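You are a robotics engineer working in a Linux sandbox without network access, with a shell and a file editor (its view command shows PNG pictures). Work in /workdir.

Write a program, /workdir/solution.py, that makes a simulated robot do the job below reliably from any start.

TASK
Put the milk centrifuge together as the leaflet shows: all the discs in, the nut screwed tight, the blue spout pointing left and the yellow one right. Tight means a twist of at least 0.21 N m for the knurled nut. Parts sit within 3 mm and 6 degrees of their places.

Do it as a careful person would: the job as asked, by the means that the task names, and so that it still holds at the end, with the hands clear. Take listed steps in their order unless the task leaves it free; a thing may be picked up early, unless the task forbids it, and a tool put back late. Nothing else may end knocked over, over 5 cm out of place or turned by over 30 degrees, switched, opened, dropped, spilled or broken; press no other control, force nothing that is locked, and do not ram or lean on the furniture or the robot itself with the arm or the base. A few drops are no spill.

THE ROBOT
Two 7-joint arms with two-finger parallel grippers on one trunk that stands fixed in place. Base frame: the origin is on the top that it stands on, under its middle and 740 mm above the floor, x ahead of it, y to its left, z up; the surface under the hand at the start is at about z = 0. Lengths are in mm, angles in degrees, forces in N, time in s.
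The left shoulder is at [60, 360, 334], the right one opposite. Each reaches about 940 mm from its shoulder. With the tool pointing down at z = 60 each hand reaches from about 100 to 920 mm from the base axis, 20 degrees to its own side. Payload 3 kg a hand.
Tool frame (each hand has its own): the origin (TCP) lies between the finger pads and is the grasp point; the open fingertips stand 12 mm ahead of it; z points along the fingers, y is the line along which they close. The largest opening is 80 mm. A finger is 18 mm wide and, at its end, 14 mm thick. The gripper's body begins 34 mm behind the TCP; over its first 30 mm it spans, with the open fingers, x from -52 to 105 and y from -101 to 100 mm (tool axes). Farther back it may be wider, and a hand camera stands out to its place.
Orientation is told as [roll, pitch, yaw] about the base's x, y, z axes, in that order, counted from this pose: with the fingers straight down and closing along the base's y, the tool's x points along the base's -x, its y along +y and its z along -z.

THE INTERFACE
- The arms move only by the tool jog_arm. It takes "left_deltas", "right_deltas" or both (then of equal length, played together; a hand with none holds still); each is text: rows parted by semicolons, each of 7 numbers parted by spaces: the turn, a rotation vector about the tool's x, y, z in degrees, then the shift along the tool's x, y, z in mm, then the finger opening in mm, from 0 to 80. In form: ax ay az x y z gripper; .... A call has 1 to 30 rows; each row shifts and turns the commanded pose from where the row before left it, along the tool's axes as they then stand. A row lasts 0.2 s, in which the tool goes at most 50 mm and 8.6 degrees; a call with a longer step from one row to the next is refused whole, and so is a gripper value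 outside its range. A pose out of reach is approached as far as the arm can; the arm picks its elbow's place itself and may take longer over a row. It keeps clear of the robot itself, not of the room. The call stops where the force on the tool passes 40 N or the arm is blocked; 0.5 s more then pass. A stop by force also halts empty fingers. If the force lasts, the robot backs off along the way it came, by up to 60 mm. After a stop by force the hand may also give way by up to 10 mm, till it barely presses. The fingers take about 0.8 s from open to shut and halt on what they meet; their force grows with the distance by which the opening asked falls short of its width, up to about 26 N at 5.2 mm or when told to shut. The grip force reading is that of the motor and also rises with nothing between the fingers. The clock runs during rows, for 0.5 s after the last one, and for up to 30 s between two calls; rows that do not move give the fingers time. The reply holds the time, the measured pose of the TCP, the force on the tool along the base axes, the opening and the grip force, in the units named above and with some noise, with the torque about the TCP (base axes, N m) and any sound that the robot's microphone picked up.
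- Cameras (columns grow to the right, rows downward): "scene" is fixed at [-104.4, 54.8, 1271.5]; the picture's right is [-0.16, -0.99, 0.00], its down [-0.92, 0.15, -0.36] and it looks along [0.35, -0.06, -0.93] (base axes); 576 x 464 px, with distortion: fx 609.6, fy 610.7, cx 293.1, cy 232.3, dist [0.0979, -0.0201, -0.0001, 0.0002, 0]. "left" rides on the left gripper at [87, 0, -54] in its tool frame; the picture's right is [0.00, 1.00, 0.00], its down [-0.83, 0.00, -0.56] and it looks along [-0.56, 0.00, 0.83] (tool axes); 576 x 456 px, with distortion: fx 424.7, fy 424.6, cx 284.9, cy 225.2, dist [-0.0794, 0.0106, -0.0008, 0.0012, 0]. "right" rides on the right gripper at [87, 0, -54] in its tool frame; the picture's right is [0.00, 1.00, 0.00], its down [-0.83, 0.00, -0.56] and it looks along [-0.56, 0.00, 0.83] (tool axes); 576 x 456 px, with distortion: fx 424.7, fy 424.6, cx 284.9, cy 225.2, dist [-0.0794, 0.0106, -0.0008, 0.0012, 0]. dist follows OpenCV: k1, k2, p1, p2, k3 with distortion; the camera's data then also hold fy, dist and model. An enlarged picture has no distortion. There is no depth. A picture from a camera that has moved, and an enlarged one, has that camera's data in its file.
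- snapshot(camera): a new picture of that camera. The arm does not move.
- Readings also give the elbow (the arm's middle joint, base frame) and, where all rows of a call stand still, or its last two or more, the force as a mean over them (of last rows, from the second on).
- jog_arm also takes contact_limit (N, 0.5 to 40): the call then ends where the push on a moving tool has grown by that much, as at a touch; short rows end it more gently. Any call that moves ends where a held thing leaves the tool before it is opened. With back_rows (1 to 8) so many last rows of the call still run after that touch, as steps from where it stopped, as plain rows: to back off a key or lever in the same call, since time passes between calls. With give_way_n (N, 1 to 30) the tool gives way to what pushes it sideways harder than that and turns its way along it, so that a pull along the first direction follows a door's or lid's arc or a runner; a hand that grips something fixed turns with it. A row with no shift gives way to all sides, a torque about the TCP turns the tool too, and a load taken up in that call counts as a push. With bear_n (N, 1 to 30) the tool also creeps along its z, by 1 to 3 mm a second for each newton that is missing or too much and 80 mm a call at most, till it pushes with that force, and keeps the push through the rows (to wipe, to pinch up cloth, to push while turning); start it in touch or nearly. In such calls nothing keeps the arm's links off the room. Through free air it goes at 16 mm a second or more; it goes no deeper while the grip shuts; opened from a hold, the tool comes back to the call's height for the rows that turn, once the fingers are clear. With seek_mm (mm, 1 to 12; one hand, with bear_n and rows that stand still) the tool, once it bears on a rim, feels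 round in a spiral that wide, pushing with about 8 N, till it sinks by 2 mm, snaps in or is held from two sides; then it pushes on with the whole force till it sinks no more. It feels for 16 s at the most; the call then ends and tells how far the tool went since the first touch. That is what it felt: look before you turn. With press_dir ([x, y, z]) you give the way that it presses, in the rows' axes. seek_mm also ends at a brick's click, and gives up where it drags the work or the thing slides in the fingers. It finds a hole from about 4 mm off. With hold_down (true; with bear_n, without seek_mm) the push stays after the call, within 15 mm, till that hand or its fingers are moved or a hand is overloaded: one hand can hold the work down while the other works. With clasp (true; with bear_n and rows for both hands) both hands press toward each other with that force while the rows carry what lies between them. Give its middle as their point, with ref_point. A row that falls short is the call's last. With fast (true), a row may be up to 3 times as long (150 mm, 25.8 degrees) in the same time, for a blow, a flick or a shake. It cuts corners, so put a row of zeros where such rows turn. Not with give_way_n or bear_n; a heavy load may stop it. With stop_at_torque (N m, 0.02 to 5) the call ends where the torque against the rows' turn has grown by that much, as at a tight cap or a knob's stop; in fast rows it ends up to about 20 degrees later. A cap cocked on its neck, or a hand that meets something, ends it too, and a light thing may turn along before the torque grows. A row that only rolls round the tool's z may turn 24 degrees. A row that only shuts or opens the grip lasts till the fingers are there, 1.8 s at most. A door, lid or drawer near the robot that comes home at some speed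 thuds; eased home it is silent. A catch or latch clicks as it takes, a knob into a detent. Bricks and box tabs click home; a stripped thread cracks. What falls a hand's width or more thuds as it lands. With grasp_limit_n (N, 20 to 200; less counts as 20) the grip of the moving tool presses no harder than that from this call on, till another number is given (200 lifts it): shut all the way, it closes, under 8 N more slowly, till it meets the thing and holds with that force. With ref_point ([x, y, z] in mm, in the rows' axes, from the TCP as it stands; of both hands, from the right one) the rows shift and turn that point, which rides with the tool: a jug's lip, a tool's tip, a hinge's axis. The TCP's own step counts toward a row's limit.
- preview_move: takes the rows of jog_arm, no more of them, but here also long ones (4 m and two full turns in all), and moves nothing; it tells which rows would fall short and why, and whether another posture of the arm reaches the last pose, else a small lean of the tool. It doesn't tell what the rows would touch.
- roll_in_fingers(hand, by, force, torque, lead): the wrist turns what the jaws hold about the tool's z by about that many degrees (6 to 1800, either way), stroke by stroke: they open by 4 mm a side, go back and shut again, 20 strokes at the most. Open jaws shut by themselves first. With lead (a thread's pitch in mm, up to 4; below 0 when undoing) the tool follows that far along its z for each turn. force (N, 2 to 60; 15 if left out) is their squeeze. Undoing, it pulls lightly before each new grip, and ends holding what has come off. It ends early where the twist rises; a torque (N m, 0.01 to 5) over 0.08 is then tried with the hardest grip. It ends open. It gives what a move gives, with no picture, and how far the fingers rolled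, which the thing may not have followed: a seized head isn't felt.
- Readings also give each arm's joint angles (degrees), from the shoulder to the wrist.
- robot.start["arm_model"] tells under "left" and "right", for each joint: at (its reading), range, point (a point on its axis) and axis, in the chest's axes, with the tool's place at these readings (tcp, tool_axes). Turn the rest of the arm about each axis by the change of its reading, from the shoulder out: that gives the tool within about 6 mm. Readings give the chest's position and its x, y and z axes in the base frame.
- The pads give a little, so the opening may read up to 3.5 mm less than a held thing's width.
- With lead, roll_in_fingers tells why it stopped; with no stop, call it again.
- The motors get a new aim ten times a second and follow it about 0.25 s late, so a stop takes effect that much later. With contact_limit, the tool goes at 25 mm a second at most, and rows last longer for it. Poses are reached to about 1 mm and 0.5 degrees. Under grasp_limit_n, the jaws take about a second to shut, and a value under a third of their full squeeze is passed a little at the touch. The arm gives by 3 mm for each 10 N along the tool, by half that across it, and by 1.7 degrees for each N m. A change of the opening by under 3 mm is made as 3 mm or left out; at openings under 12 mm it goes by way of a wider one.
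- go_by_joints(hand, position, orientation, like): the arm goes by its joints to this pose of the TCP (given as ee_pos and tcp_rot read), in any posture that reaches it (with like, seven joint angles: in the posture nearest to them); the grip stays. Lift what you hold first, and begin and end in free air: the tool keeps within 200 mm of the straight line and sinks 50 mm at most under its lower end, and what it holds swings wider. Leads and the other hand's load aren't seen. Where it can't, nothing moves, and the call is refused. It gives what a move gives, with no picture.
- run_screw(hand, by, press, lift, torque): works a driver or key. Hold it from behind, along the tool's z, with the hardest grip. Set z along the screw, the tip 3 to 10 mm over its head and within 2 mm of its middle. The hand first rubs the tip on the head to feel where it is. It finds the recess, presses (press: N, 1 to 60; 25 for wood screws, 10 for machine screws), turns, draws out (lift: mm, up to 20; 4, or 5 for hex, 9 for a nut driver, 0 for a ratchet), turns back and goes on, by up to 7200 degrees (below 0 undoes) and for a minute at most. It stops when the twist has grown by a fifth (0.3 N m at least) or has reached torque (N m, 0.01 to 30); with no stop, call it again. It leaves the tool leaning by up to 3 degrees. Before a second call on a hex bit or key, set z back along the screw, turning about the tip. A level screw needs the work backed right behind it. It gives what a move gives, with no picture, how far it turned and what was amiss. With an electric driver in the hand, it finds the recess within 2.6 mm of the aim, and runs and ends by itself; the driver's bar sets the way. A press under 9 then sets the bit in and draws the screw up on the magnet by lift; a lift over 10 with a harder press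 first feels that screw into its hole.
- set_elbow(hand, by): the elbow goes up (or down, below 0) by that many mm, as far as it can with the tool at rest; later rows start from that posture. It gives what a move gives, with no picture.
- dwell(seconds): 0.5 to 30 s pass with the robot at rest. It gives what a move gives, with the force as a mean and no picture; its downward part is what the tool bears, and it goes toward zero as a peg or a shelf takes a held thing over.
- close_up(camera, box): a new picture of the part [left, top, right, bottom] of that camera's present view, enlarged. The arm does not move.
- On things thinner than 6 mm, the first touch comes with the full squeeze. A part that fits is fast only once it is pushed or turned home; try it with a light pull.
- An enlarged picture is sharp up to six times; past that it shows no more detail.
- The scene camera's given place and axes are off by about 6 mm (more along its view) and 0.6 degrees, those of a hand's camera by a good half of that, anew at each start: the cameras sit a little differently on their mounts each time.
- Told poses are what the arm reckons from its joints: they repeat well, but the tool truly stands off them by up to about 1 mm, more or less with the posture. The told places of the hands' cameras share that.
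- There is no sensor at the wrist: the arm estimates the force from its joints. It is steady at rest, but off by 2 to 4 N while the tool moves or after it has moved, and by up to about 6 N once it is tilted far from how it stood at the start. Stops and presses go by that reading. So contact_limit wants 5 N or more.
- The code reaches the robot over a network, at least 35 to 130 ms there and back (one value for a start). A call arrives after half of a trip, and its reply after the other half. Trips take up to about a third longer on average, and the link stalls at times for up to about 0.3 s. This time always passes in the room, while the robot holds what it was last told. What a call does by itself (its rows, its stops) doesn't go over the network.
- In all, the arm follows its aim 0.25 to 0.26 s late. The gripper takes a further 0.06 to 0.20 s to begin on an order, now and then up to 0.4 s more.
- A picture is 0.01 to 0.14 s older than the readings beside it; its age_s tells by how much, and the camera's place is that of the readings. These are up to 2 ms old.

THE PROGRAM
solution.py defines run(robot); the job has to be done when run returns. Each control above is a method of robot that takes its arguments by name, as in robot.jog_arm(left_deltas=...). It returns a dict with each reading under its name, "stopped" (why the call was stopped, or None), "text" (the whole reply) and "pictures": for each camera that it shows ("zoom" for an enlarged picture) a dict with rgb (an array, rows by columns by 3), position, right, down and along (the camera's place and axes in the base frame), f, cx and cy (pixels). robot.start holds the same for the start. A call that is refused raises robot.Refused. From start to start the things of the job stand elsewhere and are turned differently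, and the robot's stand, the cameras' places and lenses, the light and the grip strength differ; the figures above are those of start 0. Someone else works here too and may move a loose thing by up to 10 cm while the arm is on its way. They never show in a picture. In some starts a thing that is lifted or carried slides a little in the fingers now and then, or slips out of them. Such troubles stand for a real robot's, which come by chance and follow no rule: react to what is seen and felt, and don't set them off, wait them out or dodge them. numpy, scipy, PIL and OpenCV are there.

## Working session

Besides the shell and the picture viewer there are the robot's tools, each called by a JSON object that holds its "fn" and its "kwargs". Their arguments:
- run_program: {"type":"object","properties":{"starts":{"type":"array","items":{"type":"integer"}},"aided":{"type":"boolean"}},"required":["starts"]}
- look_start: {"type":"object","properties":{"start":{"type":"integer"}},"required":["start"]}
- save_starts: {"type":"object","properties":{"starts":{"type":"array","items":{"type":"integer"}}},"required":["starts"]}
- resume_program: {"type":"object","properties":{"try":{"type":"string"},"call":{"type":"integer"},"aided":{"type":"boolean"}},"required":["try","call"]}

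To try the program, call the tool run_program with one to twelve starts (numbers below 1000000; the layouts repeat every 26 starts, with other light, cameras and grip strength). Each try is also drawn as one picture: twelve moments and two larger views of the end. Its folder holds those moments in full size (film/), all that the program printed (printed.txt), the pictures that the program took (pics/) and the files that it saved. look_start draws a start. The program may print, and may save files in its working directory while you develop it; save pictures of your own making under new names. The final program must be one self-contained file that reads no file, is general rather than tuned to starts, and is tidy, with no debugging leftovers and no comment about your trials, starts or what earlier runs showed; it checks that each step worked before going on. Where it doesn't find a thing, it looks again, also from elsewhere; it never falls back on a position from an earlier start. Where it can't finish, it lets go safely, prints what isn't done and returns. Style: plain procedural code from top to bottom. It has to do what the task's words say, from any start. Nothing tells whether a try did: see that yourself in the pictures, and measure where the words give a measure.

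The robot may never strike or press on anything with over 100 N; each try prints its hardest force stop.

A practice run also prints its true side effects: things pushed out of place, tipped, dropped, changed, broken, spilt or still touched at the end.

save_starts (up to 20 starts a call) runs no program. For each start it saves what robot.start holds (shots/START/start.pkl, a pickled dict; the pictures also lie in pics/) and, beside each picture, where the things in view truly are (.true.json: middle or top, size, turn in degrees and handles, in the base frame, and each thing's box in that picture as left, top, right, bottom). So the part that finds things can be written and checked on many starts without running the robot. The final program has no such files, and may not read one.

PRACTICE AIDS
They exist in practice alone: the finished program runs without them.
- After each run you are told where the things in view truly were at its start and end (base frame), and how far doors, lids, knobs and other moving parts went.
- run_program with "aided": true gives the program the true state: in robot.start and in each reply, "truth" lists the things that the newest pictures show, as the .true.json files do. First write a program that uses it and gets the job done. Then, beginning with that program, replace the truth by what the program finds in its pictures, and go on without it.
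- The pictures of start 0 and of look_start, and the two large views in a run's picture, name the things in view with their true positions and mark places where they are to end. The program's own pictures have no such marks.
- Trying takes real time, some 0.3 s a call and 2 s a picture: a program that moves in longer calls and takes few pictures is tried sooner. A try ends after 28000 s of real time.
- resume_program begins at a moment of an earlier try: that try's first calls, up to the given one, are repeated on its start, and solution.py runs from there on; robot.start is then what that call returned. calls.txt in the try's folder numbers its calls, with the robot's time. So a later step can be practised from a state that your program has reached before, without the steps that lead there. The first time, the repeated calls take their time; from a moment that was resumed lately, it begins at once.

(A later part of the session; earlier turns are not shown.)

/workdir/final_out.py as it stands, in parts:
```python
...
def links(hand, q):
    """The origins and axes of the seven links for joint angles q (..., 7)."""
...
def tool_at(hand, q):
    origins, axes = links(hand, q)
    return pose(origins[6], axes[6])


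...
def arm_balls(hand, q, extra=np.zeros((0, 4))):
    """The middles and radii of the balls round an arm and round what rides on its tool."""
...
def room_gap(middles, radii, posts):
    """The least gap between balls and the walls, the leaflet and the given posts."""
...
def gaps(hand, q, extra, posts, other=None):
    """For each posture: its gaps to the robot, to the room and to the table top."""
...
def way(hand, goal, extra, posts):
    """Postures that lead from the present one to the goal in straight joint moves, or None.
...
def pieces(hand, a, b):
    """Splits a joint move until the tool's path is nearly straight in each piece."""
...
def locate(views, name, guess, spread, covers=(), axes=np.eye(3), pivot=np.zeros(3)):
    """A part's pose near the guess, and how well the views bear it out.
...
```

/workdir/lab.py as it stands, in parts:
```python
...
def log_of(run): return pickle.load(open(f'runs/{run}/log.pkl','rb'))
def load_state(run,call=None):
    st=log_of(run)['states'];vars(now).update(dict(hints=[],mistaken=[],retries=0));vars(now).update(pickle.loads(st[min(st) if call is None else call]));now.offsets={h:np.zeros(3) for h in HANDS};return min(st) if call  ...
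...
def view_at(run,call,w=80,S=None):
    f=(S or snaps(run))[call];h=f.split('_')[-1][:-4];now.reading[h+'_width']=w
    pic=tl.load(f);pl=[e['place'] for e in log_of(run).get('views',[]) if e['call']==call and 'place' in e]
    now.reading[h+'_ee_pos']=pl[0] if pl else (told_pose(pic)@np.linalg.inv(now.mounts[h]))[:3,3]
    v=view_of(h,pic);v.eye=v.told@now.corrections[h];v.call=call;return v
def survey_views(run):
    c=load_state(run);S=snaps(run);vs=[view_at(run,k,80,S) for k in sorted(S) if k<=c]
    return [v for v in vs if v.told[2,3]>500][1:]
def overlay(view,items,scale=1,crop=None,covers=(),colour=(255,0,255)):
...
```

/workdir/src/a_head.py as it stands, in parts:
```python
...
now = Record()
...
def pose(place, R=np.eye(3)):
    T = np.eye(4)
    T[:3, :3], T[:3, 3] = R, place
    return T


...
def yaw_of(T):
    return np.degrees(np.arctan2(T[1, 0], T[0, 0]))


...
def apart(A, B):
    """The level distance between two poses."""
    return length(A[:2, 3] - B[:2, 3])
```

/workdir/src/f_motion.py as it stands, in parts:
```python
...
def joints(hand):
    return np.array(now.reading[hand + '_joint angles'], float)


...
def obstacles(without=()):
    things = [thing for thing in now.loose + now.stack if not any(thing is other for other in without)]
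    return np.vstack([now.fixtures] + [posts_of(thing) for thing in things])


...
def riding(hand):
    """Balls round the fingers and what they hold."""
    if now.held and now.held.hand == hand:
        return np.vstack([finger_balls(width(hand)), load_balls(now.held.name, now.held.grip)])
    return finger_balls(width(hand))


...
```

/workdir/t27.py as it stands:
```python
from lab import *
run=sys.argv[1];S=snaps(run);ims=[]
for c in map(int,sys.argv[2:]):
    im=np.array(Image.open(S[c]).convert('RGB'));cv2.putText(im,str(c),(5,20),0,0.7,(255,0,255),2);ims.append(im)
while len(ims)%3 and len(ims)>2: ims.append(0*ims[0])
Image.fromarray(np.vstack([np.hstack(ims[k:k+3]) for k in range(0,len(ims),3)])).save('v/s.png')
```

{"fn": "run_program", "kwargs": {"starts": [28,31,38,45], "aided": true}}

```text
start 28: the program ran to its end; ended at 1112 s after 802 calls; force stops 0; side effects: none; picture: runs/035_start28/film.png
truly, at the start (base frame, mm): bowl base middle [521.0, 61.0, 28.0], turned 174.0 degrees; rubber ring middle [432.0, 502.0, 4.0], turned -95.0 degrees; feed cone middle [568.0, 224.0, 24.0], turned -85.0 degrees; cone disc middle [249.0, 401.0, 12.0], turned 0.0 degrees; cone disc middle [290.0, 298.0, 25.0], turned -95.0 degrees; cone disc middle [283.0, 216.0, 25.0], turned -95.0 degrees; cone disc middle [277.0, 135.0, 25.0], turned -95.0 degrees; cone disc middle [378.0, 373.0, 25.0], turned -95.0 degrees; cone disc middle [371.0, 291.0, 25.0], turned -95.0 degrees; cone disc middle [365.0, 210.0, 25.0], turned -95.0 degrees; brass top disc middle [391.0, 55.0, 11.0], turned 77.0 degrees; bowl hood middle [622.0, 388.0, 26.0], turned 70.0 degrees; skim milk spout middle [151.0, -188.0, 26.0], turned -129.0 degrees;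 cream spout middle [282.0, -369.0, 19.0], turned 7.0 degrees; float chamber middle [409.0, -185.0, 21.0], turned 29.0 degrees; milk bowl middle [482.0, -360.0, 36.0], turned -4.0 degrees
truly, at the end (base frame, mm): bowl base middle [522.0, 61.0, 28.0], turned 173.0 degrees; rubber ring middle [413.0, 424.0, 9.0], turned -100.0 degrees; feed cone middle [557.0, 198.0, 24.0], turned -85.0 degrees; cone disc middle [249.0, 400.0, 12.0], turned 0.0 degrees; cone disc middle [520.0, -80.0, 7.0], turned -87.0 degrees; cone disc middle [460.0, -341.0, 7.0], turned -156.0 degrees; cone disc middle [483.0, 291.0, 7.0], turned -32.0 degrees; cone disc middle [579.0, 520.0, 7.0], turned -130.0 degrees; cone disc middle [481.0, 180.0, 7.0], turned -170.0 degrees; cone disc middle [280.0, -241.0, 7.0], turned 154.0 degrees; brass top disc middle [393.0, 55.0, 11.0], turned 76.0 degrees; bowl hood middle [620.0, 384.0, 26.0], turned 69.0 degrees; skim milk spout middle [178.0, -172.0, 26.0], turned -144.0 degrees; cream spout middle [284.0, -390.0, 19.0], turned -16.0 degrees; float chamber middle [391.0, -157.0, 21.0], turned 26.0 degrees; red float middle [372.0, -526.0, 8.0], turned -163.0 degrees
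758|1057|1146 SOUND heard: thud
797|1106|1196 SOUND heard: thud

start 31: the program ran to its end; ended at 1044 s after 702 calls; force stops 0; side effects: none; picture: runs/035_start31/film.png
truly, at the start (base frame, mm): bowl base middle [462.0, 275.0, 28.0], turned 99.0 degrees; rubber ring middle [447.0, 658.0, 4.0], turned -20.0 degrees; feed cone middle [585.0, 486.0, 24.0], turned -61.0 degrees; cone disc middle [236.0, 545.0, 25.0], turned -86.0 degrees; cone disc middle [242.0, 463.0, 25.0], turned -86.0 degrees; cone disc middle [247.0, 381.0, 25.0], turned -86.0 degrees; cone disc middle [294.0, 185.0, 12.0], turned 109.0 degrees; cone disc middle [318.0, 551.0, 25.0], turned -86.0 degrees; cone disc middle [324.0, 469.0, 25.0], turned -86.0 degrees; cone disc middle [378.0, 365.0, 13.0], turned -171.0 degrees; brass top disc middle [408.0, 172.0, 11.0], turned 153.0 degrees; bowl hood middle [470.0, 486.0, 26.0], turned -124.0 degrees; skim milk spout middle [218.0, -92.0, 26.0], turned -102.0 degrees; cream spout middle [266.0, -319.0, 19.0], turned -73.0 degrees; float chamber middle [416.0, -95.0, 21.0], turned -64.0 degrees; red float middle [303.0, -451.0, 8.0], turned -8.0 degrees
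truly, at the end (base frame, mm): bowl base middle [426.0, 243.0, 28.0], turned 92.0 degrees; rubber ring middle [442.0, 645.0, 4.0], turned -24.0 degrees; feed cone middle [588.0, 462.0, 24.0], turned -61.0 degrees; cone disc middle [236.0, 544.0, 25.0], turned -86.0 degrees; cone disc middle [580.0, 620.0, 7.0], turned 163.0 degrees; cone disc middle [620.0, -241.0, 7.0], turned -176.0 degrees; cone disc middle [294.0, 185.0, 12.0], turned 109.0 degrees; cone disc middle [500.0, 540.0, 7.0], turned -149.0 degrees; cone disc middle [324.0, 469.0, 25.0], turned -87.0 degrees; cone disc middle [378.0, 365.0, 13.0], turned -171.0 degrees; brass top disc middle [403.0, 154.0, 11.0], turned 149.0 degrees; bowl hood middle [439.0, 423.0, 26.0], turned -124.0 degrees; skim milk spout middle [218.0, -89.0, 26.0], turned -101.0 degrees; cream spout middle [303.0, -281.0, 19.0], turned -88.0 degrees; float chamber middle [418.0, -97.0, 21.0], turned -64.0 degrees; red float middle [310.0, -455.0, 8.0], turned -7.0 degrees
75|135|186 SOUND heard: thud
400|604|665 SOUND heard: thud
489|736|803 SOUND heard: thud

start 38: the program ran to its end; ended at 1095 s after 802 calls; force stops 1, the hardest at 81 N; side effects: none; picture: runs/035_start38/film.png
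truly, at the start (base frame, mm): bowl base middle [499.0, 147.0, 28.0], turned -173.0 degrees; rubber ring middle [580.0, 295.0, 4.0], turned 167.0 degrees; feed cone middle [541.0, -190.0, 24.0], turned 31.0 degrees; cone disc middle [232.0, 214.0, 7.0], turned -92.0 degrees; cone disc middle [206.0, 100.0, 7.0], turned -53.0 degrees; cone disc middle [299.0, 49.0, 25.0], turned -90.0 degrees; cone disc middle [299.0, -33.0, 25.0], turned -90.0 degrees; cone disc middle [381.0, 213.0, 25.0], turned -90.0 degrees; cone disc middle [381.0, 131.0, 25.0], turned -90.0 degrees; cone disc middle [381.0, 49.0, 25.0], turned -90.0 degrees; brass top disc middle [381.0, -33.0, 29.0], turned -90.0 degrees; bowl hood middle [596.0, 168.0, 26.0], turned -3.0 degrees; skim milk spout middle [269.0, -379.0, 26.0], turned 128.0 degrees; cream spout middle [148.0, -546.0, 19.0], turned 177.0 degrees; float chamber middle [480.0, -302.0, 21.0], turned -173.0 degrees; red float middle [487.0, -597.0, 8.0], turned -177.0 degrees
truly, at the end (base frame, mm): bowl base middle [488.0, 128.0, 28.0], turned -172.0 degrees; rubber ring middle [567.0, 265.0, 4.0], turned 169.0 degrees; feed cone middle [550.0, -208.0, 24.0], turned 27.0 degrees; cone disc middle [232.0, 214.0, 7.0], turned -92.0 degrees; cone disc middle [206.0, 100.0, 7.0], turned -53.0 degrees; cone disc middle [584.0, 51.0, 7.0], turned -36.0 degrees; cone disc middle [486.0, 212.0, 7.0], turned -38.0 degrees; cone disc middle [320.0, 359.0, 7.0], turned -150.0 degrees; cone disc middle [466.0, -120.0, 7.0], turned -80.0 degrees; cone disc middle [461.0, 359.0, 7.0], turned 12.0 degrees; brass top disc middle [484.0, -36.0, 11.0], turned -118.0 degrees; bowl hood middle [582.0, 142.0, 26.0], turned -3.0 degrees; skim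 milk spout middle [262.0, -362.0, 26.0], turned 129.0 degrees; cream spout middle [107.0, -505.0, 19.0], turned 173.0 degrees; float chamber middle [477.0, -330.0, 21.0], turned -175.0 degrees; red float middle [485.0, -592.0, 8.0], turned -174.0 degrees
236|338|442 SOUND heard: thud
302|430|540 SOUND heard: thud
710|970|1120 SOUND heard: thud
730|994|1146 SOUND heard: thud
773|1057|1208 SOUND heard: thud
797|1090|1242 SOUND heard: thud

start 45: the program ran to its end; ended at 1009 s after 704 calls; force stops 0; side effects: none; picture: runs/035_start45/film.png
truly, at the start (base frame, mm): bowl base middle [546.0, 81.0, 28.0], turned -103.0 degrees; rubber ring middle [639.0, 324.0, 4.0], turned 11.0 degrees; feed cone middle [639.0, 146.0, 24.0], turned -87.0 degrees; cone disc middle [219.0, 272.0, 7.0], turned -18.0 degrees; cone disc middle [352.0, 235.0, 25.0], turned -90.0 degrees; cone disc middle [352.0, 153.0, 25.0], turned -90.0 degrees; cone disc middle [352.0, 71.0, 25.0], turned -90.0 degrees; cone disc middle [433.0, 318.0, 25.0], turned -90.0 degrees; cone disc middle [434.0, 236.0, 25.0], turned -90.0 degrees; cone disc middle [434.0, 154.0, 25.0], turned -90.0 degrees; brass top disc middle [434.0, 72.0, 29.0], turned -90.0 degrees; bowl hood middle [334.0, 436.0, 26.0], turned 180.0 degrees; skim milk spout middle [122.0, -191.0, 26.0], turned -11.0 degrees; cream spout middle [236.0, -428.0, 19.0], turned 175.0 degrees; float chamber middle [483.0, -58.0, 21.0], turned -6.0 degrees; milk bowl middle [460.0, -430.0, 36.0], turned -90.0 degrees
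truly, at the end (base frame, mm): bowl base middle [549.0, 77.0, 28.0], turned -103.0 degrees; rubber ring middle [626.0, 300.0, 4.0], turned 9.0 degrees; feed cone middle [633.0, 125.0, 24.0], turned -88.0 degrees; cone disc middle [220.0, 269.0, 7.0], turned -17.0 degrees; cone disc middle [539.0, 380.0, 7.0], turned -34.0 degrees; cone disc middle [241.0, 137.0, 7.0], turned 101.0 degrees; cone disc middle [620.0, 460.0, 7.0], turned 35.0 degrees; cone disc middle [479.0, 460.0, 7.0], turned -29.0 degrees; cone disc middle [560.0, 240.0, 7.0], turned 12.0 degrees; cone disc middle [600.0, -441.0, 7.0], turned 172.0 degrees; brass top disc middle [408.0, -27.0, 11.0], turned -98.0 degrees; bowl hood middle [331.0, 432.0, 26.0], turned 180.0 degrees; skim milk spout middle [129.0, -197.0, 26.0], turned -8.0 degrees; cream spout middle [236.0, -428.0, 19.0], turned 175.0 degrees; float chamber middle [504.0, -55.0, 21.0], turned -7.0 degrees; red float middle [442.0, -572.0, 8.0], turned 83.0 degrees
699|1004|1140 SOUND heard: thud
```

```bash
cd /workdir; for s in 28 31 38 45; do echo == $s; grep -h "DROP\|SETBACK\|STOPPED\|Error" runs/035_start$s/notes.txt | grep -v "held thing left" | cut -d' ' -f2- | sed 's/DROP //' | cut -c1-170; done
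```

```text
== 28
blue spout h78 c63 true [178.0, -172.0, 26.0] found [ 155. -188.   25.] t0 0.44
hood h58 c83 true [620.0, 384.0, 26.0] found [620. 384.  26.] t0 0.59
disc h86 c107 true [296.0, 286.0, 28.0] found [296. 286.  25.] t26 0.38 shift True
tap h49 c157 true None found [ 631. -292.   34.] t0 0.47
chamber h87 c176 true [391.0, -157.0, 21.0] found [ 390. -158.   20.] t0 0.37
ring h75 c196 true [428.0, 486.0, 4.0] found [427. 487.   4.] t0 0.61
nut h87 c216 true None found [ 427. -460.    7.] t0 0.47
disc h94 c238 true [377.0, 313.0, 28.0] found [377. 313.  23.] t27 0.40 shift True
yellow spout h87 c289 true [284.0, -390.0, 19.0] found [ 256. -382.   18.] t0 0.41
tank h29 c308 true None found [ 479. -359.   41.] t0 0.45 shift True
disc h87 c357 true [279.0, 174.0, 39.0] found [279. 174.  37.] t7 0.58 shift True
cone h31 c405 true [570.0, 227.0, 24.0] found [569. 227.  24.] t0 0.51
disc h64 c428 true [277.0, 131.0, 28.0] found [276. 131.  27.] t27 0.38 shift True
disc h40 c477 true [371.0, 288.0, 28.0] found [371. 288.  26.] t28 0.38 shift True
disc h45 c529 true [365.0, 209.0, 25.0] found [365. 209.  25.] t0 0.66
brass disc h61 c551 true [393.0, 55.0, 11.0] found [393.  56.  10.] t0 0.66
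base h41 c573 true [522.0, 61.0, 28.0] found [521.  61.  28.] t0 0.51
disc h39 c596 true [364.0, 209.0, 25.0] found [364. 209.  25.] t0 0.71
float h88 c617 true [367.0, -525.0, 8.0] found [ 366. -524.    8.] t0 0.37
float h44 c639 true [372.0, -526.0, 8.0] found [ 372. -525.    8.] t0 0.36
brass disc h32 c660 true [393.0, 55.0, 11.0] found [392.  55.  10.] t0 0.68
disc h65 c686 true [365.0, 210.0, 25.0] found [365. 210.  25.] t0 0.64
disc h108 c710 true [357.0, 130.0, 28.0] found [357. 130.  27.] t20 0.60 shift True
ring h105 c762 true [413.0, 424.0, 9.0] found [413. 425.   4.] t0 0.52
disc h82 c781 true [483.0, 291.0, 7.0] found [482. 291.   5.] t0 0.61
cone h106 c801 true [557.0, 198.0, 24.0] found [556. 198.  24.] t0 0.48
== 31
chamber h54 c59 true [418.0, -97.0, 21.0] found [417. -97.  20.] t0 0.47
hood h108 c79 true [439.0, 423.0, 26.0] found [438. 422.  26.] t0 0.58
nut h68 c99 true None found [ 571. -355.    7.] t0 0.49
disc h59 c123 true [324.0, 469.0, 25.0] found [324. 468.  25.] t0 0.76
disc h53 c142 true [317.0, 551.0, 25.0] found [317. 550.  25.] t0 0.75
disc h41 c165 true [248.0, 382.0, 25.0] found [248. 381.  25.] t0 0.76
disc h34 c187 true [242.0, 462.0, 25.0] found [241. 462.  25.] t0 0.77
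blue spout h56 c216 true [218.0, -89.0, 26.0] found [ 211. -117.   25.] t0 0.49
float h45 c239 true [310.0, -455.0, 8.0] found [ 308. -455.    8.] t0 0.39
tank h66 c258 true None found [ 448. -258.   41.] t0 0.43 shift True
disc h66 c307 true [241.0, 461.0, 28.0] found [241. 460.  28.] t22 0.51 shift True
disc h28 c360 true [236.0, 544.0, 25.0] found [235. 544.  25.] t0 0.73
disc h35 c383 true [248.0, 381.0, 25.0] found [247. 381.  25.] t0 0.74
base h104 c406 true [426.0, 243.0, 28.0] found [426. 242.  28.] t0 0.47
SETBACK brass disc something has been moved
tap h79 c433 true None found [451. -48.  34.] t0 0.23
ring h63 c452 true [444.0, 650.0, 4.0] found [443. 650.   4.] t0 0.63
cone h47 c471 true [586.0, 487.0, 24.0] found [586. 486.  24.] t0 0.50
yellow spout h91 c495 true [303.0, -281.0, 19.0] found [ 301. -254.   18.] t0 0.46
float h37 c519 true [310.0, -455.0, 8.0] found [ 308. -455.    8.] t0 0.40
cone h72 c540 true [588.0, 462.0, 24.0] found [588. 461.  24.] t0 0.48
disc h92 c559 true [313.0, 493.0, 28.0] found [313. 492.  27.] t30 0.47 shift True
brass disc h41 c607 true [403.0, 154.0, 11.0] found [402. 153.   9.] t0 0.73
ring h46 c626 true [442.0, 645.0, 4.0] found [441. 645.   4.] t0 0.62
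disc h34 c649 true [248.0, 381.0, 25.0] found [247. 381.  25.] t0 0.75
disc h81 c672 true [248.0, 367.0, 28.0] found [247. 366.  27.] t27 0.40 shift True
== 38
disc h69 c58 true [377.0, 44.0, 28.0] found [378.  44.  28.] t29 0.36 shift True
SETBACK yellow spout the yellow spout is not where it was
disc h77 c122 true [381.0, 194.0, 28.0] found [381. 193.  28.] t30 0.39 shift True
float h33 c173 true [487.0, -595.0, 8.0] found [ 486. -596.    8.] t0 0.40
tank h44 c193 true None found [ 632. -534.   41.] t0 0.41 shift True
chamber h94 c242 true [477.0, -330.0, 21.0] found [ 477. -332.   20.] t0 0.54
disc h40 c265 true [299.0, -33.0, 25.0] found [299. -34.  25.] t0 0.73
nut h44 c284 true None found [ 417. -607.    7.] t0 0.51
brass disc h100 c308 true [357.0, -81.0, 22.0] found [357. -81.  16.] t6 0.59 shift True
disc h40 c356 true [381.0, 128.0, 28.0] found [381. 127.  29.] t28 0.36 shift True
cone h53 c405 true [554.0, -200.0, 24.0] found [ 554. -201.   24.] t0 0.48
tap h66 c424 true None found [ 387. -131.   32.] t88 0.27 SETBACK the tap is not where it was
base h80 c458 true [488.0, 128.0, 28.0] found [488. 128.  28.] t0 0.36
disc h55 c480 true [299.0, -36.0, 28.0] found [300. -37.  26.] t28 0.37 shift True
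ring h42 c531 true [579.0, 297.0, 4.0] found [579. 297.   4.] t0 0.62
blue spout h71 c557 true [262.0, -362.0, 26.0] found [ 244. -341.   25.] t0 0.52
disc h45 c580 true [298.0, 49.0, 25.0] found [299.  49.  25.] t0 0.66
disc h85 c602 true [300.0, 25.0, 28.0] found [300.  24.  26.] t29 0.38 shift True
hood h81 c649 true [582.0, 142.0, 26.0] found [582. 142.  26.] t0 0.49
float h39 c669 true [485.0, -592.0, 8.0] found [ 484. -593.    8.] t0 0.41
disc h88 c689 true [486.0, 212.0, 7.0] found [486. 212.   4.] t1 0.52
STOPPED go_by_joints stopped (left hand): the force on the tool passed its limit at 81 N (the readings are from after the stop); th
disc h92 c714 true [584.0, 51.0, 7.0] found [585.  51.   5.] t0 0.58
brass disc h86 c735 true [484.0, -36.0, 11.0] found [484. -37.   9.] t0 0.65
cone h66 c757 true [550.0, -208.0, 24.0] found [ 550. -209.   24.] t0 0.50
disc h93 c779 true [466.0, -120.0, 7.0] found [ 466. -120.    5.] t1 0.59
ring h89 c801 true [567.0, 265.0, 4.0] found [567. 265.   4.] t0 0.60
== 45
disc h26 c58 true [434.0, 317.0, 25.0] found [433. 317.  25.] t0 0.74
chamber h65 c79 true [504.0, -55.0, 21.0] found [504. -55.  20.] t0 0.37
disc h90 c99 true [398.0, 206.0, 15.0] found [397. 206.  10.] t0 0.58 shift True
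SETBACK brass disc something has been moved
disc h34 c154 true [434.0, 317.0, 25.0] found [433. 317.  25.] t0 0.73
disc h90 c174 true [408.0, 274.0, 15.0] found [407. 274.  10.] t0 0.60 shift True
nut h36 c222 true None found [ 532. -555.    7.] t0 0.42
cone h28 c242 true [640.0, 147.0, 24.0] found [639. 146.  24.] t0 0.50
base h35 c264 true [549.0, 77.0, 28.0] found [549.  77.  28.] t0 0.60
hood h49 c286 true [331.0, 432.0, 26.0] found [331. 432.  26.] t0 0.60
disc h87 c308 true [351.0, 69.0, 28.0] found [351.  68.  28.] t23 0.57 shift True
float h60 c354 true [462.0, -618.0, 8.0] found [ 461. -618.    8.] t0 0.39
blue spout h37 c378 true [129.0, -197.0, 26.0] found [ 157. -202.   25.] t0 0.48
tank h93 c399 true None found [ 420. -378.   40.] t0 0.43 SETBACK something has been moved
disc h98 c423 true [398.0, 123.0, 15.0] found [397. 124.  10.] t1 0.58 shift True
ring h81 c472 true [625.0, 299.0, 4.0] found [624. 299.   4.] t0 0.62
SETBACK yellow spout something has been moved
SETBACK disc the disc is not where it was
disc h40 c513 true [220.0, 269.0, 7.0] found [219. 269.   5.] t0 0.67
disc h66 c539 true [355.0, 153.0, 28.0] found [355. 154.  25.] t27 0.30 shift True
disc h64 c592 true [361.0, 224.0, 28.0] found [361. 223.  24.] t27 0.41 shift True
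ring h46 c642 true [626.0, 300.0, 4.0] found [625. 300.   4.] t0 0.61
cone h91 c663 true [633.0, 125.0, 24.0] found [632. 125.  24.] t0 0.49
float h93 c683 true [442.0, -572.0, 8.0] found [ 442. -573.    8.] t0 0.38
brass disc h99 c703 true [408.0, -27.0, 11.0] found [407. -27.  10.] t0 0.70
```

```bash
cd /workdir && grep -n "STOPPED go_by" -B22 -A12 runs/035_start38/notes.txt | grep -v review | cut -c1-200; grep -n "DROP tap" -B3 -A12 runs/035_start38/notes.txt | grep -v review | cut -c1-200
```

```text
435-672|921|1073 plan disc left [ 14.1  15.3   1.1 145.3  -0.9  19.5 -14. ] pitch 0 span 58 99.93 15.69
436-676|925|1077 measured disc [500.8 239.9  -0.8] [ 0.6  0.9 -0.8] tilt 0.25 0.49
437-676|925|1077    level [500.6 240.   -0.3] 0.46
438-678|926|1079 measured disc [500.7 240.1  -0.8] [ 0.1  0.1 -0.5] tilt 0.03 0.50
439-678|926|1079    level [500.6 240.2  -0.5] 0.50
440-681|930|1082    lower  2.43
441-681|930|1082 down [ 0.1 -0.5  2.4] [3.1, -0.3, 4.6]
442-682|932|1084 shut 56.00 39.30 [1.6, 1.8, 7.9]
443-683|932|1085 gripped [ 1.   0.2 13.1] [-0.3 -0.1 -0. ] 0.55 free [ 0. -0.  0.] [-0.  0.  0.] 0.55
444-689|943|1096 DROP disc h88 c689 true [486.0, 212.0, 7.0] found [486. 212.   4.] t1 0.52
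445-689|943|1096 ===== disc
451-691|947|1100 plan disc left [ 27.5  34.6  -0.9 109.9   0.9  35.5 -64. ] pitch 0 span 58 97.65 14.33
452:693|952|1104 STOPPED go_by_joints stopped (left hand): the force on the tool passed its limit at 81 N (the readings are from after the stop); th
453-693|952|1104 plan disc left [ 27.5  34.6  -0.9 109.9   0.9  35.5  11. ] pitch 0 span 58 90.92 3.48
454-698|957|1108 measured disc [616.6  80.2  -0.7] [-2.7  0.2 -0.7] tilt 0.05 0.55
455-698|957|1108    level [616.4  80.3  -0.3] 0.52
456-700|958|1109 measured disc [616.8  80.3  -0.7] [ 0.4  0.  -0.4] tilt 0.15 0.58
457-700|958|1109    level [616.6  80.4  -0.5] 0.56
458-706|964|1114    lower stopped in row 3 (left hand): the force on the tool changed  2.16
459-706|964|1114 down [-0.2  0.1  2.2] [0.4, 1.1, 1.2]
460-707|966|1116 shut 56.00 39.20 [0.6, 0.7, 0.6]
461-708|966|1116 gripped [ 0.3  0.  13. ] [-0.4  0.2 -0.3] 0.58 free [-0.1 -0.   0.1] [ 0. -0. -0.] 0.57
462-710|970|1120 SOUND heard: thud
463-714|976|1126 DROP disc h92 c714 true [584.0, 51.0, 7.0] found [585.  51.   5.] t0 0.58
464-714|976|1126 ===== brass disc
279-431|597|716 measured tap [ 420.1 -148.4   26.5] [ 4.7  1.2 -4.6] tilt 90.13 0.21
280-436|607|730 search [ 415.4 -149.7] ['tap'] []
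281-438|615|742 search [ 545.4 -149.7] ['tap'] [('tap', array([ 417.4, -149.7,   10.9]), 94, 0.29)]
282:438|615|742 DROP tap h66 c424 true None found [ 387. -131.   32.] t88 0.27 SETBACK the tap is not where it was
283-438|615|742 ===== base
288-441|627|752 plan base left [ 25.2  13.2   0.5 139.6  -0.3  27.2 -19. ] pitch 0 span 19 99.41 32.42
289-445|631|756 measured base [499.4 147.5  -0.7] [-1.2  0.5 -0.7] tilt 0.30 0.47
290-445|631|756    level [499.2 147.7  -0.2] 0.42
291-447|632|758 measured base [499.7 147.3  -0.6] [ 0.4 -0.4 -0.3] tilt 0.33 0.49
292-447|632|758    level [499.5 147.5  -0.4] 0.45
293-450|637|761    lower  0.38
294-450|637|761 down [-0.3  0.2  0.4] [1.3, 0.5, 1.2]
```

```bash
cd /workdir && sed -n 688,698p runs/035_start38/calls.txt | cut -c1-250; grep -n "leaflet\|STOPPED go" runs/035_start38/notes.txt | cut -c1-400; python3 - <<'E'
from lab import *
run='035_start38';L=log_of(run)
for e in L['views']:
    if 683<=e['call']<=701: print(e)
print(sorted(L['states']))
E
python3 t27.py 035_start38 689 691 698; ls runs/035_start38/film
```

```text
688 942.9 s go_by_joints
689 943.0 s snapshot
690 946.7 s go_by_joints
691 946.8 s snapshot
692 950.8 s go_by_joints
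693 951.9 s go_by_joints
694 954.5 s go_by_joints
695 955.4 s go_by_joints
696 955.5 s preview_move
697 956.8 s jog_arm
698 956.9 s snapshot
3:38|52|62 machine yaw 0.00 leaflet [ 610.6 -194.1] 0.35
452:693|952|1104 STOPPED go_by_joints stopped (left hand): the force on the tool passed its limit at 81 N (the readings are from after the stop); th
{'call': 683, 'camera': 'left', 'width': 56.0, 'joints': array([ 12.9,  26.4,   1.7, 142.8,  -3.5,  10.2, -12.6]), 'place': array([500.9, 239.5,  12.5])}
{'call': 689, 'camera': 'left', 'width': 60.0, 'joints': array([  7.2,  11.7,   9. , 101. ,   7.8, 100.3,  15.9]), 'place': array([525.4, 195.4, 337. ])}
{'call': 691, 'camera': 'left', 'width': 60.0, 'joints': array([ 3.1, 20.1, 12.1, 93.4, 29.2, 78.4, 65.9]), 'place': array([641.4, 116.5, 337.1])}
{'call': 698, 'camera': 'left', 'width': 70.4, 'joints': array([ 28. ,  34.7,  -1.4, 109.8,   1. ,  35.5,  11. ]), 'place': array([619.5,  79.9,  75.4])}
{'call': 700, 'camera': 'left', 'width': 70.4, 'joints': array([ 27.4,  39.9,  -0.7, 109. ,   1.4,  31.1,  10.6]), 'place': array([616.7,  79.8,  30.2])}
[38, 84, 97, 151, 173, 219, 242, 265, 284, 335, 384, 405, 438, 458, 509, 531, 557, 580, 629, 649, 669, 689, 714, 735, 757, 779]
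00_0s.png
01_37s.png
02_102s.png
03_144s.png
04_203s.png
05_281s.png
06_347s.png
07_478s.png
08_659s.png
09_813s.png
10_951s.png
11_1095s.png
```

View /workdir/v/s.png

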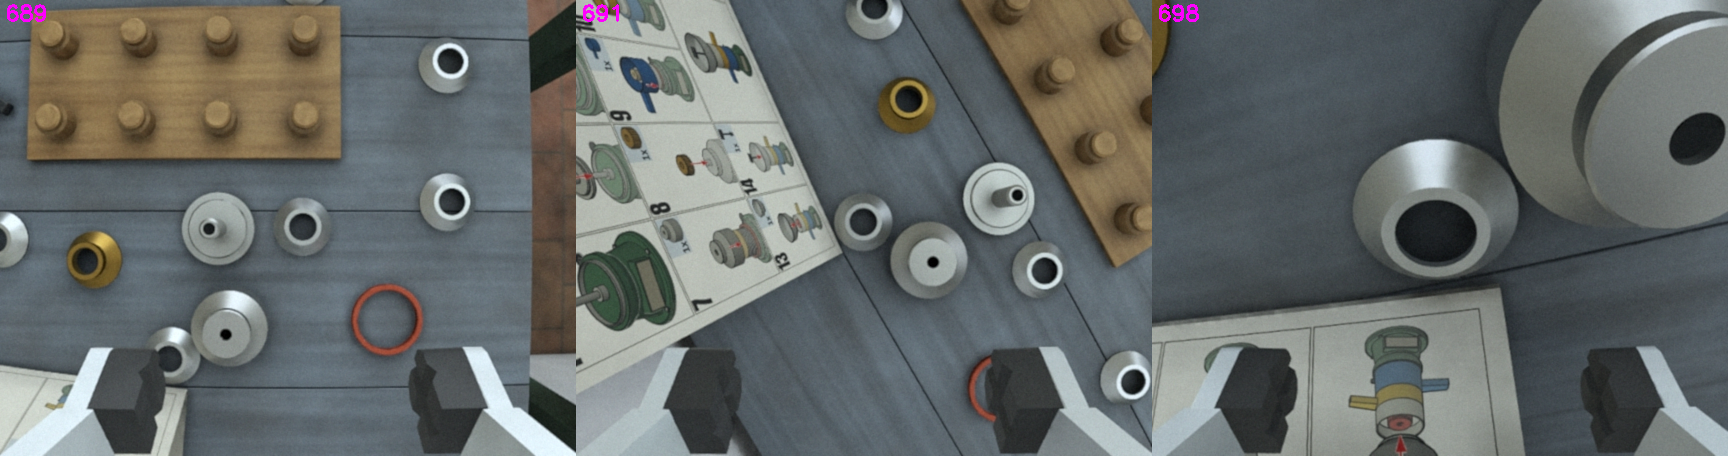

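```bash
cd /workdir && cat > t48.py <<'E'
from lab import *
run='035_start38';load_state(run,689)
now.reading['left_joint angles']=[3.1,20.1,12.1,93.4,29.2,78.4,65.9];now.reading['left_width']=60
print(now.leaflet, [s for s in now.solids[:3]])
goal=np.array([27.5,34.6,-0.9,109.9,0.9,35.5,-64.])
for seed in range(4):
    now.dice=np.random.default_rng(seed)
    r=way('left',goal,riding('left'),obstacles());print('route',*r,sep='\n')
    q=joints('left')
    for g in r:
        print('pieces',pieces('left',q,g))
        qs=np.linspace(q,g,9);print(np.column_stack([links('left',qs)[0][:,6],gaps('left',qs,riding('left'),obstacles())]));q=g
    break
E
python3 t48.py
```

```text
[[   1.     0.     0.   610.6]
 [  -0.     1.     0.  -194.1]
 [   0.     0.     1.     0. ]
 [   0.     0.     0.     1. ]] [array([[  -1.,    0.,    0., -835.]]), array([[   0. ,    1. ,    0. , -899.4]]), array([[   1. ,   -0. ,    0. ,  815.2],
       [   0. ,    1. ,    0. ,   34. ],
       [   0. ,    0. ,    1. ,  272. ],
       [  -1. ,    0. ,   -0. , -612.2],
       [  -0. ,   -1. ,   -0. ,  392. ],
       [  -0. ,   -0. ,   -1. ,    0. ],
       [  -0.9,    0. ,    0.5, -542.7]])]
route
[ 27.8  27.9  -1.3 110.5   0.9  41.6 -64. ]
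[ 27.5  34.6  -0.9 109.9   0.9  35.5 -64. ]
pieces [array([ 27.8,  27.9,  -1.3, 110.5,   0.9,  41.6, -64. ])]
[[641.5 116.5 336.8 181.6  71.5 323.5]
 [642.5 113.1 305.3 180.6  68.7 286.9]
 [642.3 109.8 275.6 179.6  66.2 253.9]
 [641.  106.3 247.8 178.5  77.1 225. ]
 [638.7 102.5 221.8 177.3  60.5 199.7]
 [635.5  98.1 197.8 176.1  52.4 177.8]
 [631.2  92.9 175.4 174.9  44.3 158.2]
 [625.8  86.8 154.8 173.6  45.2 140.3]
 [619.2  79.7 135.6 172.3  36.8 123.6]]
pieces [array([ 27.5,  34.6,  -0.9, 109.9,   0.9,  35.5, -64. ])]
[[619.2  79.7 135.6 172.3  36.8 123.6]
 [619.6  79.6 128.1 171.1  36.6 116.1]
 [619.8  79.5 120.6 169.9  36.5 108.6]
 [619.9  79.4 113.1 168.6  36.4 101.1]
 [620.   79.4 105.6 167.3  36.4  93.6]
 [619.9  79.4  98.1 166.   36.1  86.1]
 [619.8  79.5  90.6 164.7  32.7  78.6]
 [619.6  79.6  83.1 163.4  29.5  71.1]
 [619.2  79.7  75.6 162.1  26.3  63.6]]
```

View /workdir/runs/035_start38/film/10_951s.png

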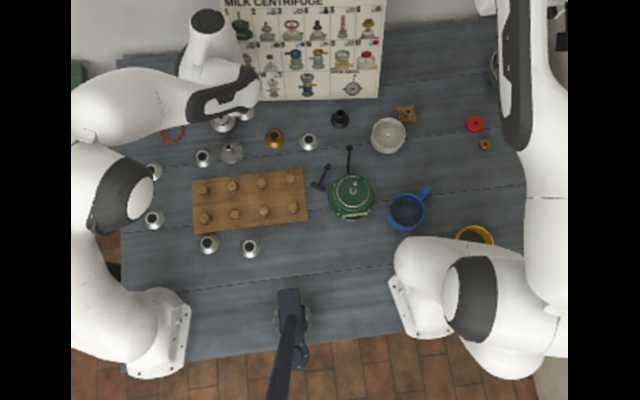

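```bash
cd /workdir && cat >> t48.py <<'E'
T=tool_at('left',goal);print(T, yaw_of(now.leaflet))
m,r=arm_balls('left',goal,riding('left'))
g=np.array([room_gap(m[k:k+1],r[k:k+1],obstacles()) for k in range(len(r))])
for k in np.argsort(g)[:8]: print(k,m[k],r[k],g[k])
print([(t.name,t.pose[:3,3]) for t in now.loose if apart(t.pose,T)<200])
ims=[overlay(view_at(run,c,w),[('leaflet',now.leaflet)],1) for c,w in ((691,60),(698,70))]
im=np.array(Image.open('runs/035_start38/film/10_951s.png').convert('RGB'))[:200,120:380];im=cv2.resize(im,(592,456),interpolation=cv2.INTER_CUBIC)
Image.fromarray(np.hstack(ims+[im])).save('v/s.png')
E
python3 t48.py | tail -16
```

```text
 [619.8  79.5  90.6 164.7  32.7  78.6]
 [619.6  79.6  83.1 163.4  29.5  71.1]
 [619.2  79.7  75.6 162.1  26.3  63.6]]
[[  0.    1.    0.  619.2]
 [  1.   -0.   -0.   79.7]
 [ -0.    0.   -1.   75.6]
 [  0.    0.    0.    1. ]] -1.4124072225466915
39 [631.2  45.7 130.6] 18.0 26.308722211578697
49 [585.2  84.3  68.6] 5.0 34.93712615966797
50 [579.2  84.3  68.6] 5.0 34.93942642211914
24 [691.2  79.7 195.6] 26.0 36.76313640028272
51 [582.2  84.3  77.6] 7.0 37.57596969604492
40 [631.2  45.8 155.6] 18.0 37.85284412646524
31 [635.2  79.7 130.6] 23.0 38.39360474914439
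32 [635.2  79.8 160.6] 23.0 38.40057075684609
[('brass disc', array([520.5,  -0.3,  -0. ])), ('base', array([488. , 127.7,   0. ])), ('disc', array([619.4,  80.1,   0. ])), ('hood', array([582.3, 142. ,   0. ])), ('disc', array([486.2, 212.1,  -2.2]))]
```

View /workdir/v/s.png

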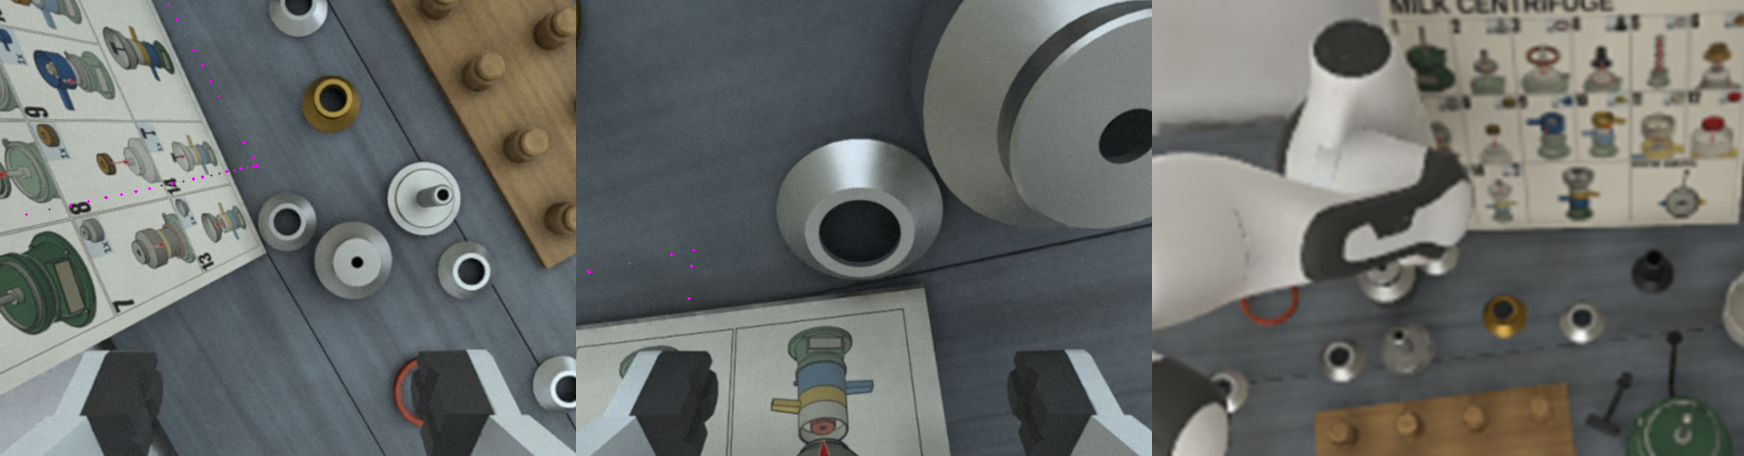

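```bash
cd /workdir && cat > t49.py <<'E'
from lab import *
run=sys.argv[1];vs=survey_views(run)
ims=[overlay(v,[('leaflet',now.leaflet)],1) for v in vs]
ims=[cv2.resize(i,None,fx=.75,fy=.75,interpolation=cv2.INTER_AREA) for i in ims]
while len(ims)%4: ims.append(0*ims[0])
Image.fromarray(np.vstack([np.hstack(ims[k:k+4]) for k in range(0,len(ims),4)])).save('v/s.png')
E
python3 t49.py 035_start38; grep -h "leaflet" runs/0[123]*/notes.txt /dev/null | head -0; for d in runs/0[23]*_start*; do [ -f $d/notes.txt ] && echo $d $(grep -h "calibrated left" $d/notes.txt | sed 's/.*\] 0\.[0-9]* //') $(grep -h "leaflet" $d/notes.txt | head -1 | cut -d' ' -f4-); done | grep leaflet | sort -t_ -k2 | cut -c6-
```

```text
020_start0 [ 309.9 -100.3] 0.00 leaflet [ 592.2 -114.9] 0.55
025_start0 [ 310. -100.3] 0.00 leaflet [ 592. -115.1] 0.57
031_start0 [ 310.1 -100.3] 0.00 leaflet [ 592.3 -115.1] 0.53
021_start1 [310. -99.9] 0.00 leaflet [611. -83.6] 0.48
022_start10 [ 310.1 -199.7] 0.50 leaflet [ 613.2 -197.3] 0.38
022_start11 [310.1 100.1] 0.00 leaflet [612.9 86. ] 0.49
023_start12 [ 309.5 -199.9] 0.00 leaflet [ 608.5 -195.5] 0.29
022_start12 [ 309.6 -199.9] 0.00 leaflet [ 608.9 -194.6] 0.34
024_start13 [310.2 -0.2] 0.00 leaflet [592.7 -43.1] 0.35
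025_start14 [309.7 0.1] 0.00 leaflet [598.8 28.4] 0.56
025_start15 [ 310. -100.] 0.00 leaflet [613.1 -85.1] 0.47
031_start15 [ 310.1 -100.1] 0.00 leaflet [613. -85.2] 0.43
025_start16 [309.6 0.2] -0.50 leaflet [612.4 -7.8] 0.55
025_start17 [310. 100.] 0.00 leaflet [603.8 89.9] 0.44
025_start18 [ 309.6 -200. ] 0.50 leaflet [ 611.2 -200.1] 0.53
031_start19 [ 309.9 -100.5] 0.50 leaflet [614.8 -85.3] 0.23
025_start19 [ 310.1 -100.4] 0.00 leaflet [614.7 -84.7] 0.22
025_start2 [309.8 0.2] 0.00 leaflet [615.6 -42.2] 0.42
033_start27 [310.1 -99.1] 0.00 leaflet [611.7 -82.7] 0.62
035_start28 [309.8 -0.2] 0.50 leaflet [615. -30.8] 0.40
024_start3 [310.7 -99.9] 0.50 leaflet [ 601.3 -115.1] 0.51
035_start31 [309.5 99.8] 0.50 leaflet [612.2 99.3] 0.64
033_start35 [310.1 -50.1] -0.50 leaflet [619.9 -58.7] 0.50
033_start36 [ 309.8 -199.8] 0.00 leaflet [ 613. -197.1] 0.41
033_start37 [309.8 99.7] 0.00 leaflet [613.3 84.6] 0.41
035_start38 [ 310.3 -200.2] 0.00 leaflet [ 610.6 -194.1] 0.35
025_start4 [310.2 -49.9] 0.00 leaflet [607.4 -79.6] 0.56
020_start4 [310.3 -49.8] 0.00 leaflet [607.4 -79.3] 0.51
035_start45 [ 310.2 -100.6] 0.00 leaflet [615.8 -85.5] 0.32
025_start5 [310. 99.8] 0.00 leaflet [612.9 99.6] 0.57
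031_start6 [309.3 50.4] 0.50 leaflet [593.4 26.8] 0.18
025_start6 [309.5 50.4] 0.50 leaflet [593.2 26.6] 0.22
024_start7 [ 310.3 -200.1] 0.00 leaflet [ 609.4 -209. ] 0.56
025_start8 [310. -0.1] -0.50 leaflet [611.6 14.4] 0.45
023_start9 [309.9 -49.9] -0.50 leaflet [619.6 -59. ] 0.57
```

View /workdir/v/s.png

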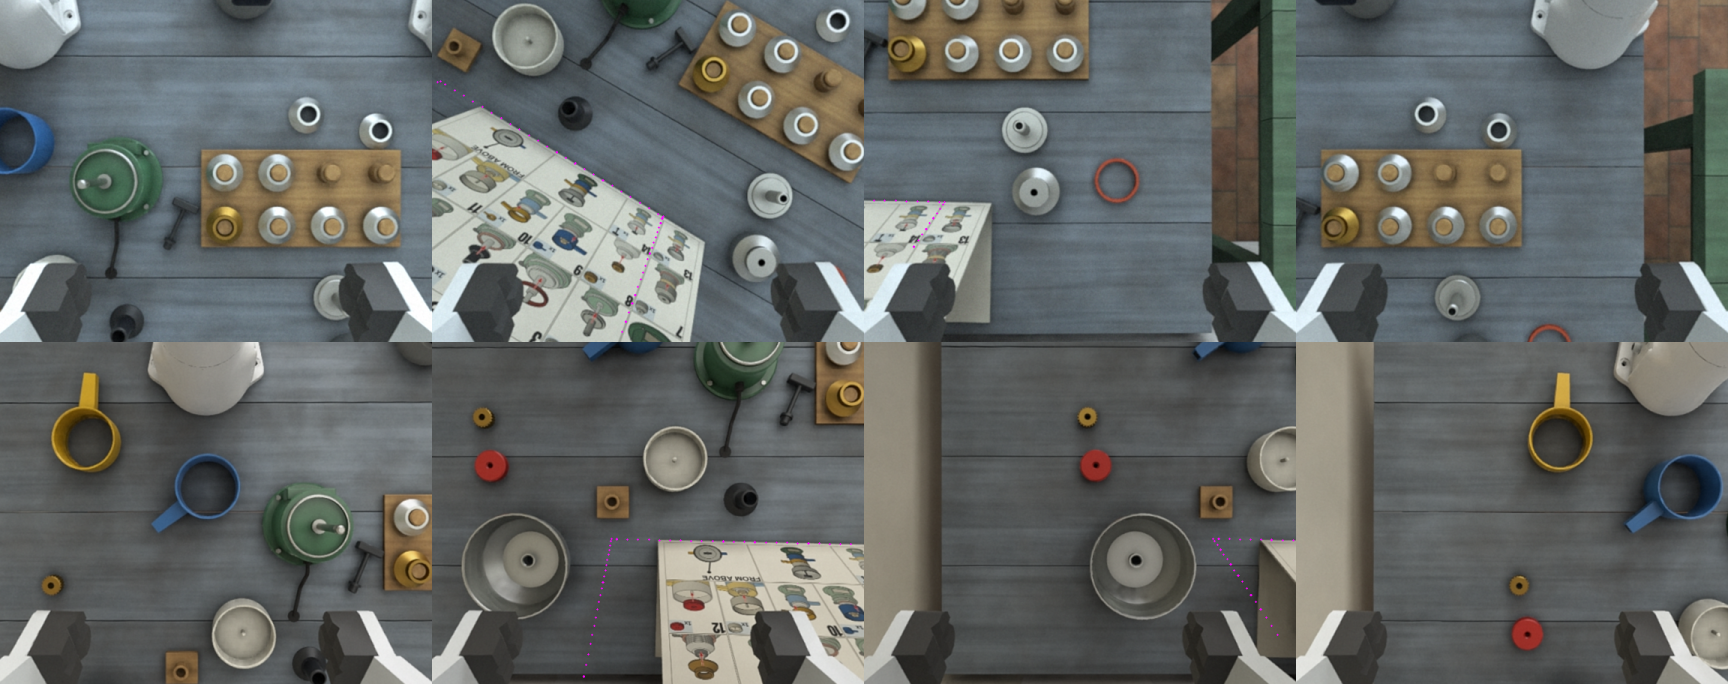

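```bash
cd /workdir && cat > t50.py <<'E'
from lab import *
for run in sys.argv[1:]:
    vs=survey_views(run);x,y,_=now.machine[:3,3];t0=time.time()
    fits=[locate(vs,'leaflet',pose([x+297,y+d,0]),(12,10,0,0,0,1.5)) for d in range(-150,151,25)]
    fits.sort(key=lambda f:-f[1]);T,s=fits[0]
    other=next((f for f in fits if apart(f[0],T)>15),None)
    print(run,'y0 %.0f'%y,'old',(now.leaflet-now.machine)[:2,3],'new',(T-now.machine)[:2,3],'yaw %.1f s %.2f'%(yaw_of(T),s),'next %.2f'%other[1],(other[0]-now.machine)[:2,3],'%.1fs'%(time.time()-t0),flush=True)
E
(python3 t50.py 031_start0 021_start1 025_start2 024_start3 025_start4 025_start5 031_start6 024_start7 025_start8 023_start9 > /tmp/a.txt &) ; python3 t50.py 022_start10 022_start11 035_start38 024_start13 025_start14 031_start15 025_start16 025_start17 025_start18 031_start19 > /tmp/b.txt; sleep 5; cat /tmp/a.txt /tmp/b.txt
```

```text
031_start0 y0 -100 old [282.2 -14.9] new [282.2 -14.7] yaw 0.1 s 0.53 next 0.43 [282.3 -88.4] 5.1s
021_start1 y0 -100 old [300.9  16.2] new [300.9  16.2] yaw -0.3 s 0.48 next 0.27 [300.5 -61.5] 5.2s
025_start2 y0 0 old [305.7 -42.4] new [306.3 -42.5] yaw -0.9 s 0.41 next 0.27 [ 304.4 -118.6] 5.8s
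024_start3 y0 -100 old [290.7 -15.2] new [290.8 -15. ] yaw -2.1 s 0.54 next 0.40 [288.1 -89. ] 6.3s
025_start4 y0 -50 old [297.2 -29.8] new [297.2 -29.8] yaw 0.3 s 0.56 next 0.39 [ 297.5 -106.4] 5.3s
025_start5 y0 100 old [302.8  -0.2] new [302.8   0.1] yaw -0.0 s 0.57 next 0.44 [302.7 -75. ] 5.3s
031_start6 y0 50 old [284.  -23.5] new [ 289.4 -120.5] yaw 3.8 s 0.44 next 0.24 [ 291.7 -149.4] 5.1s
024_start7 y0 -200 old [299.1  -8.9] new [299.1  -8.8] yaw -0.8 s 0.56 next 0.42 [298.1 -82.3] 5.5s
025_start8 y0 -0 old [301.7  14.6] new [301.6  14.8] yaw 0.2 s 0.43 next 0.31 [302.  -59.3] 6.0s
023_start9 y0 -50 old [309.7  -9.2] new [309.7  -9.3] yaw 0.4 s 0.57 next 0.39 [310.1 -83. ] 5.6s
022_start10 y0 -200 old [303.3   2.7] new [304.8 -70.5] yaw 1.1 s 0.53 next 0.42 [ 306.3 -147.1] 5.8s
022_start11 y0 100 old [303.8 -14.1] new [303.8 -14. ] yaw 0.5 s 0.49 next 0.33 [304.4 -90.4] 5.9s
035_start38 y0 -200 old [300.4   6.1] new [302.3  82.2] yaw -1.4 s 0.58 next 0.36 [304.  154.7] 5.2s
024_start13 y0 -0 old [282.4 -42.9] new [282.   30.3] yaw 0.4 s 0.49 next 0.35 [282.5 -42.8] 5.3s
025_start14 y0 0 old [289.1  28.2] new [289.2  28.2] yaw -0.1 s 0.46 next 0.34 [288.9 -47. ] 6.7s
031_start15 y0 -100 old [302.9  14.9] new [302.7  15.2] yaw -1.5 s 0.44 next 0.32 [300.7 -58.1] 6.3s
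025_start16 y0 0 old [302.8  -8. ] new [302.8  -8. ] yaw 1.1 s 0.55 next 0.40 [304.  -81.6] 5.8s
025_start17 y0 100 old [293.8 -10.2] new [294.1  -9.9] yaw -1.1 s 0.44 next 0.34 [292.9 -83.2] 5.6s
025_start18 y0 -200 old [301.6  -0. ] new [301.6   0. ] yaw 0.1 s 0.53 next 0.39 [301.7 -74.6] 5.0s
031_start19 y0 -100 old [304.9  15.2] new [ 306.2 -129. ] yaw 0.5 s 0.39 next 0.24 [304.8  15.3] 5.3s
```

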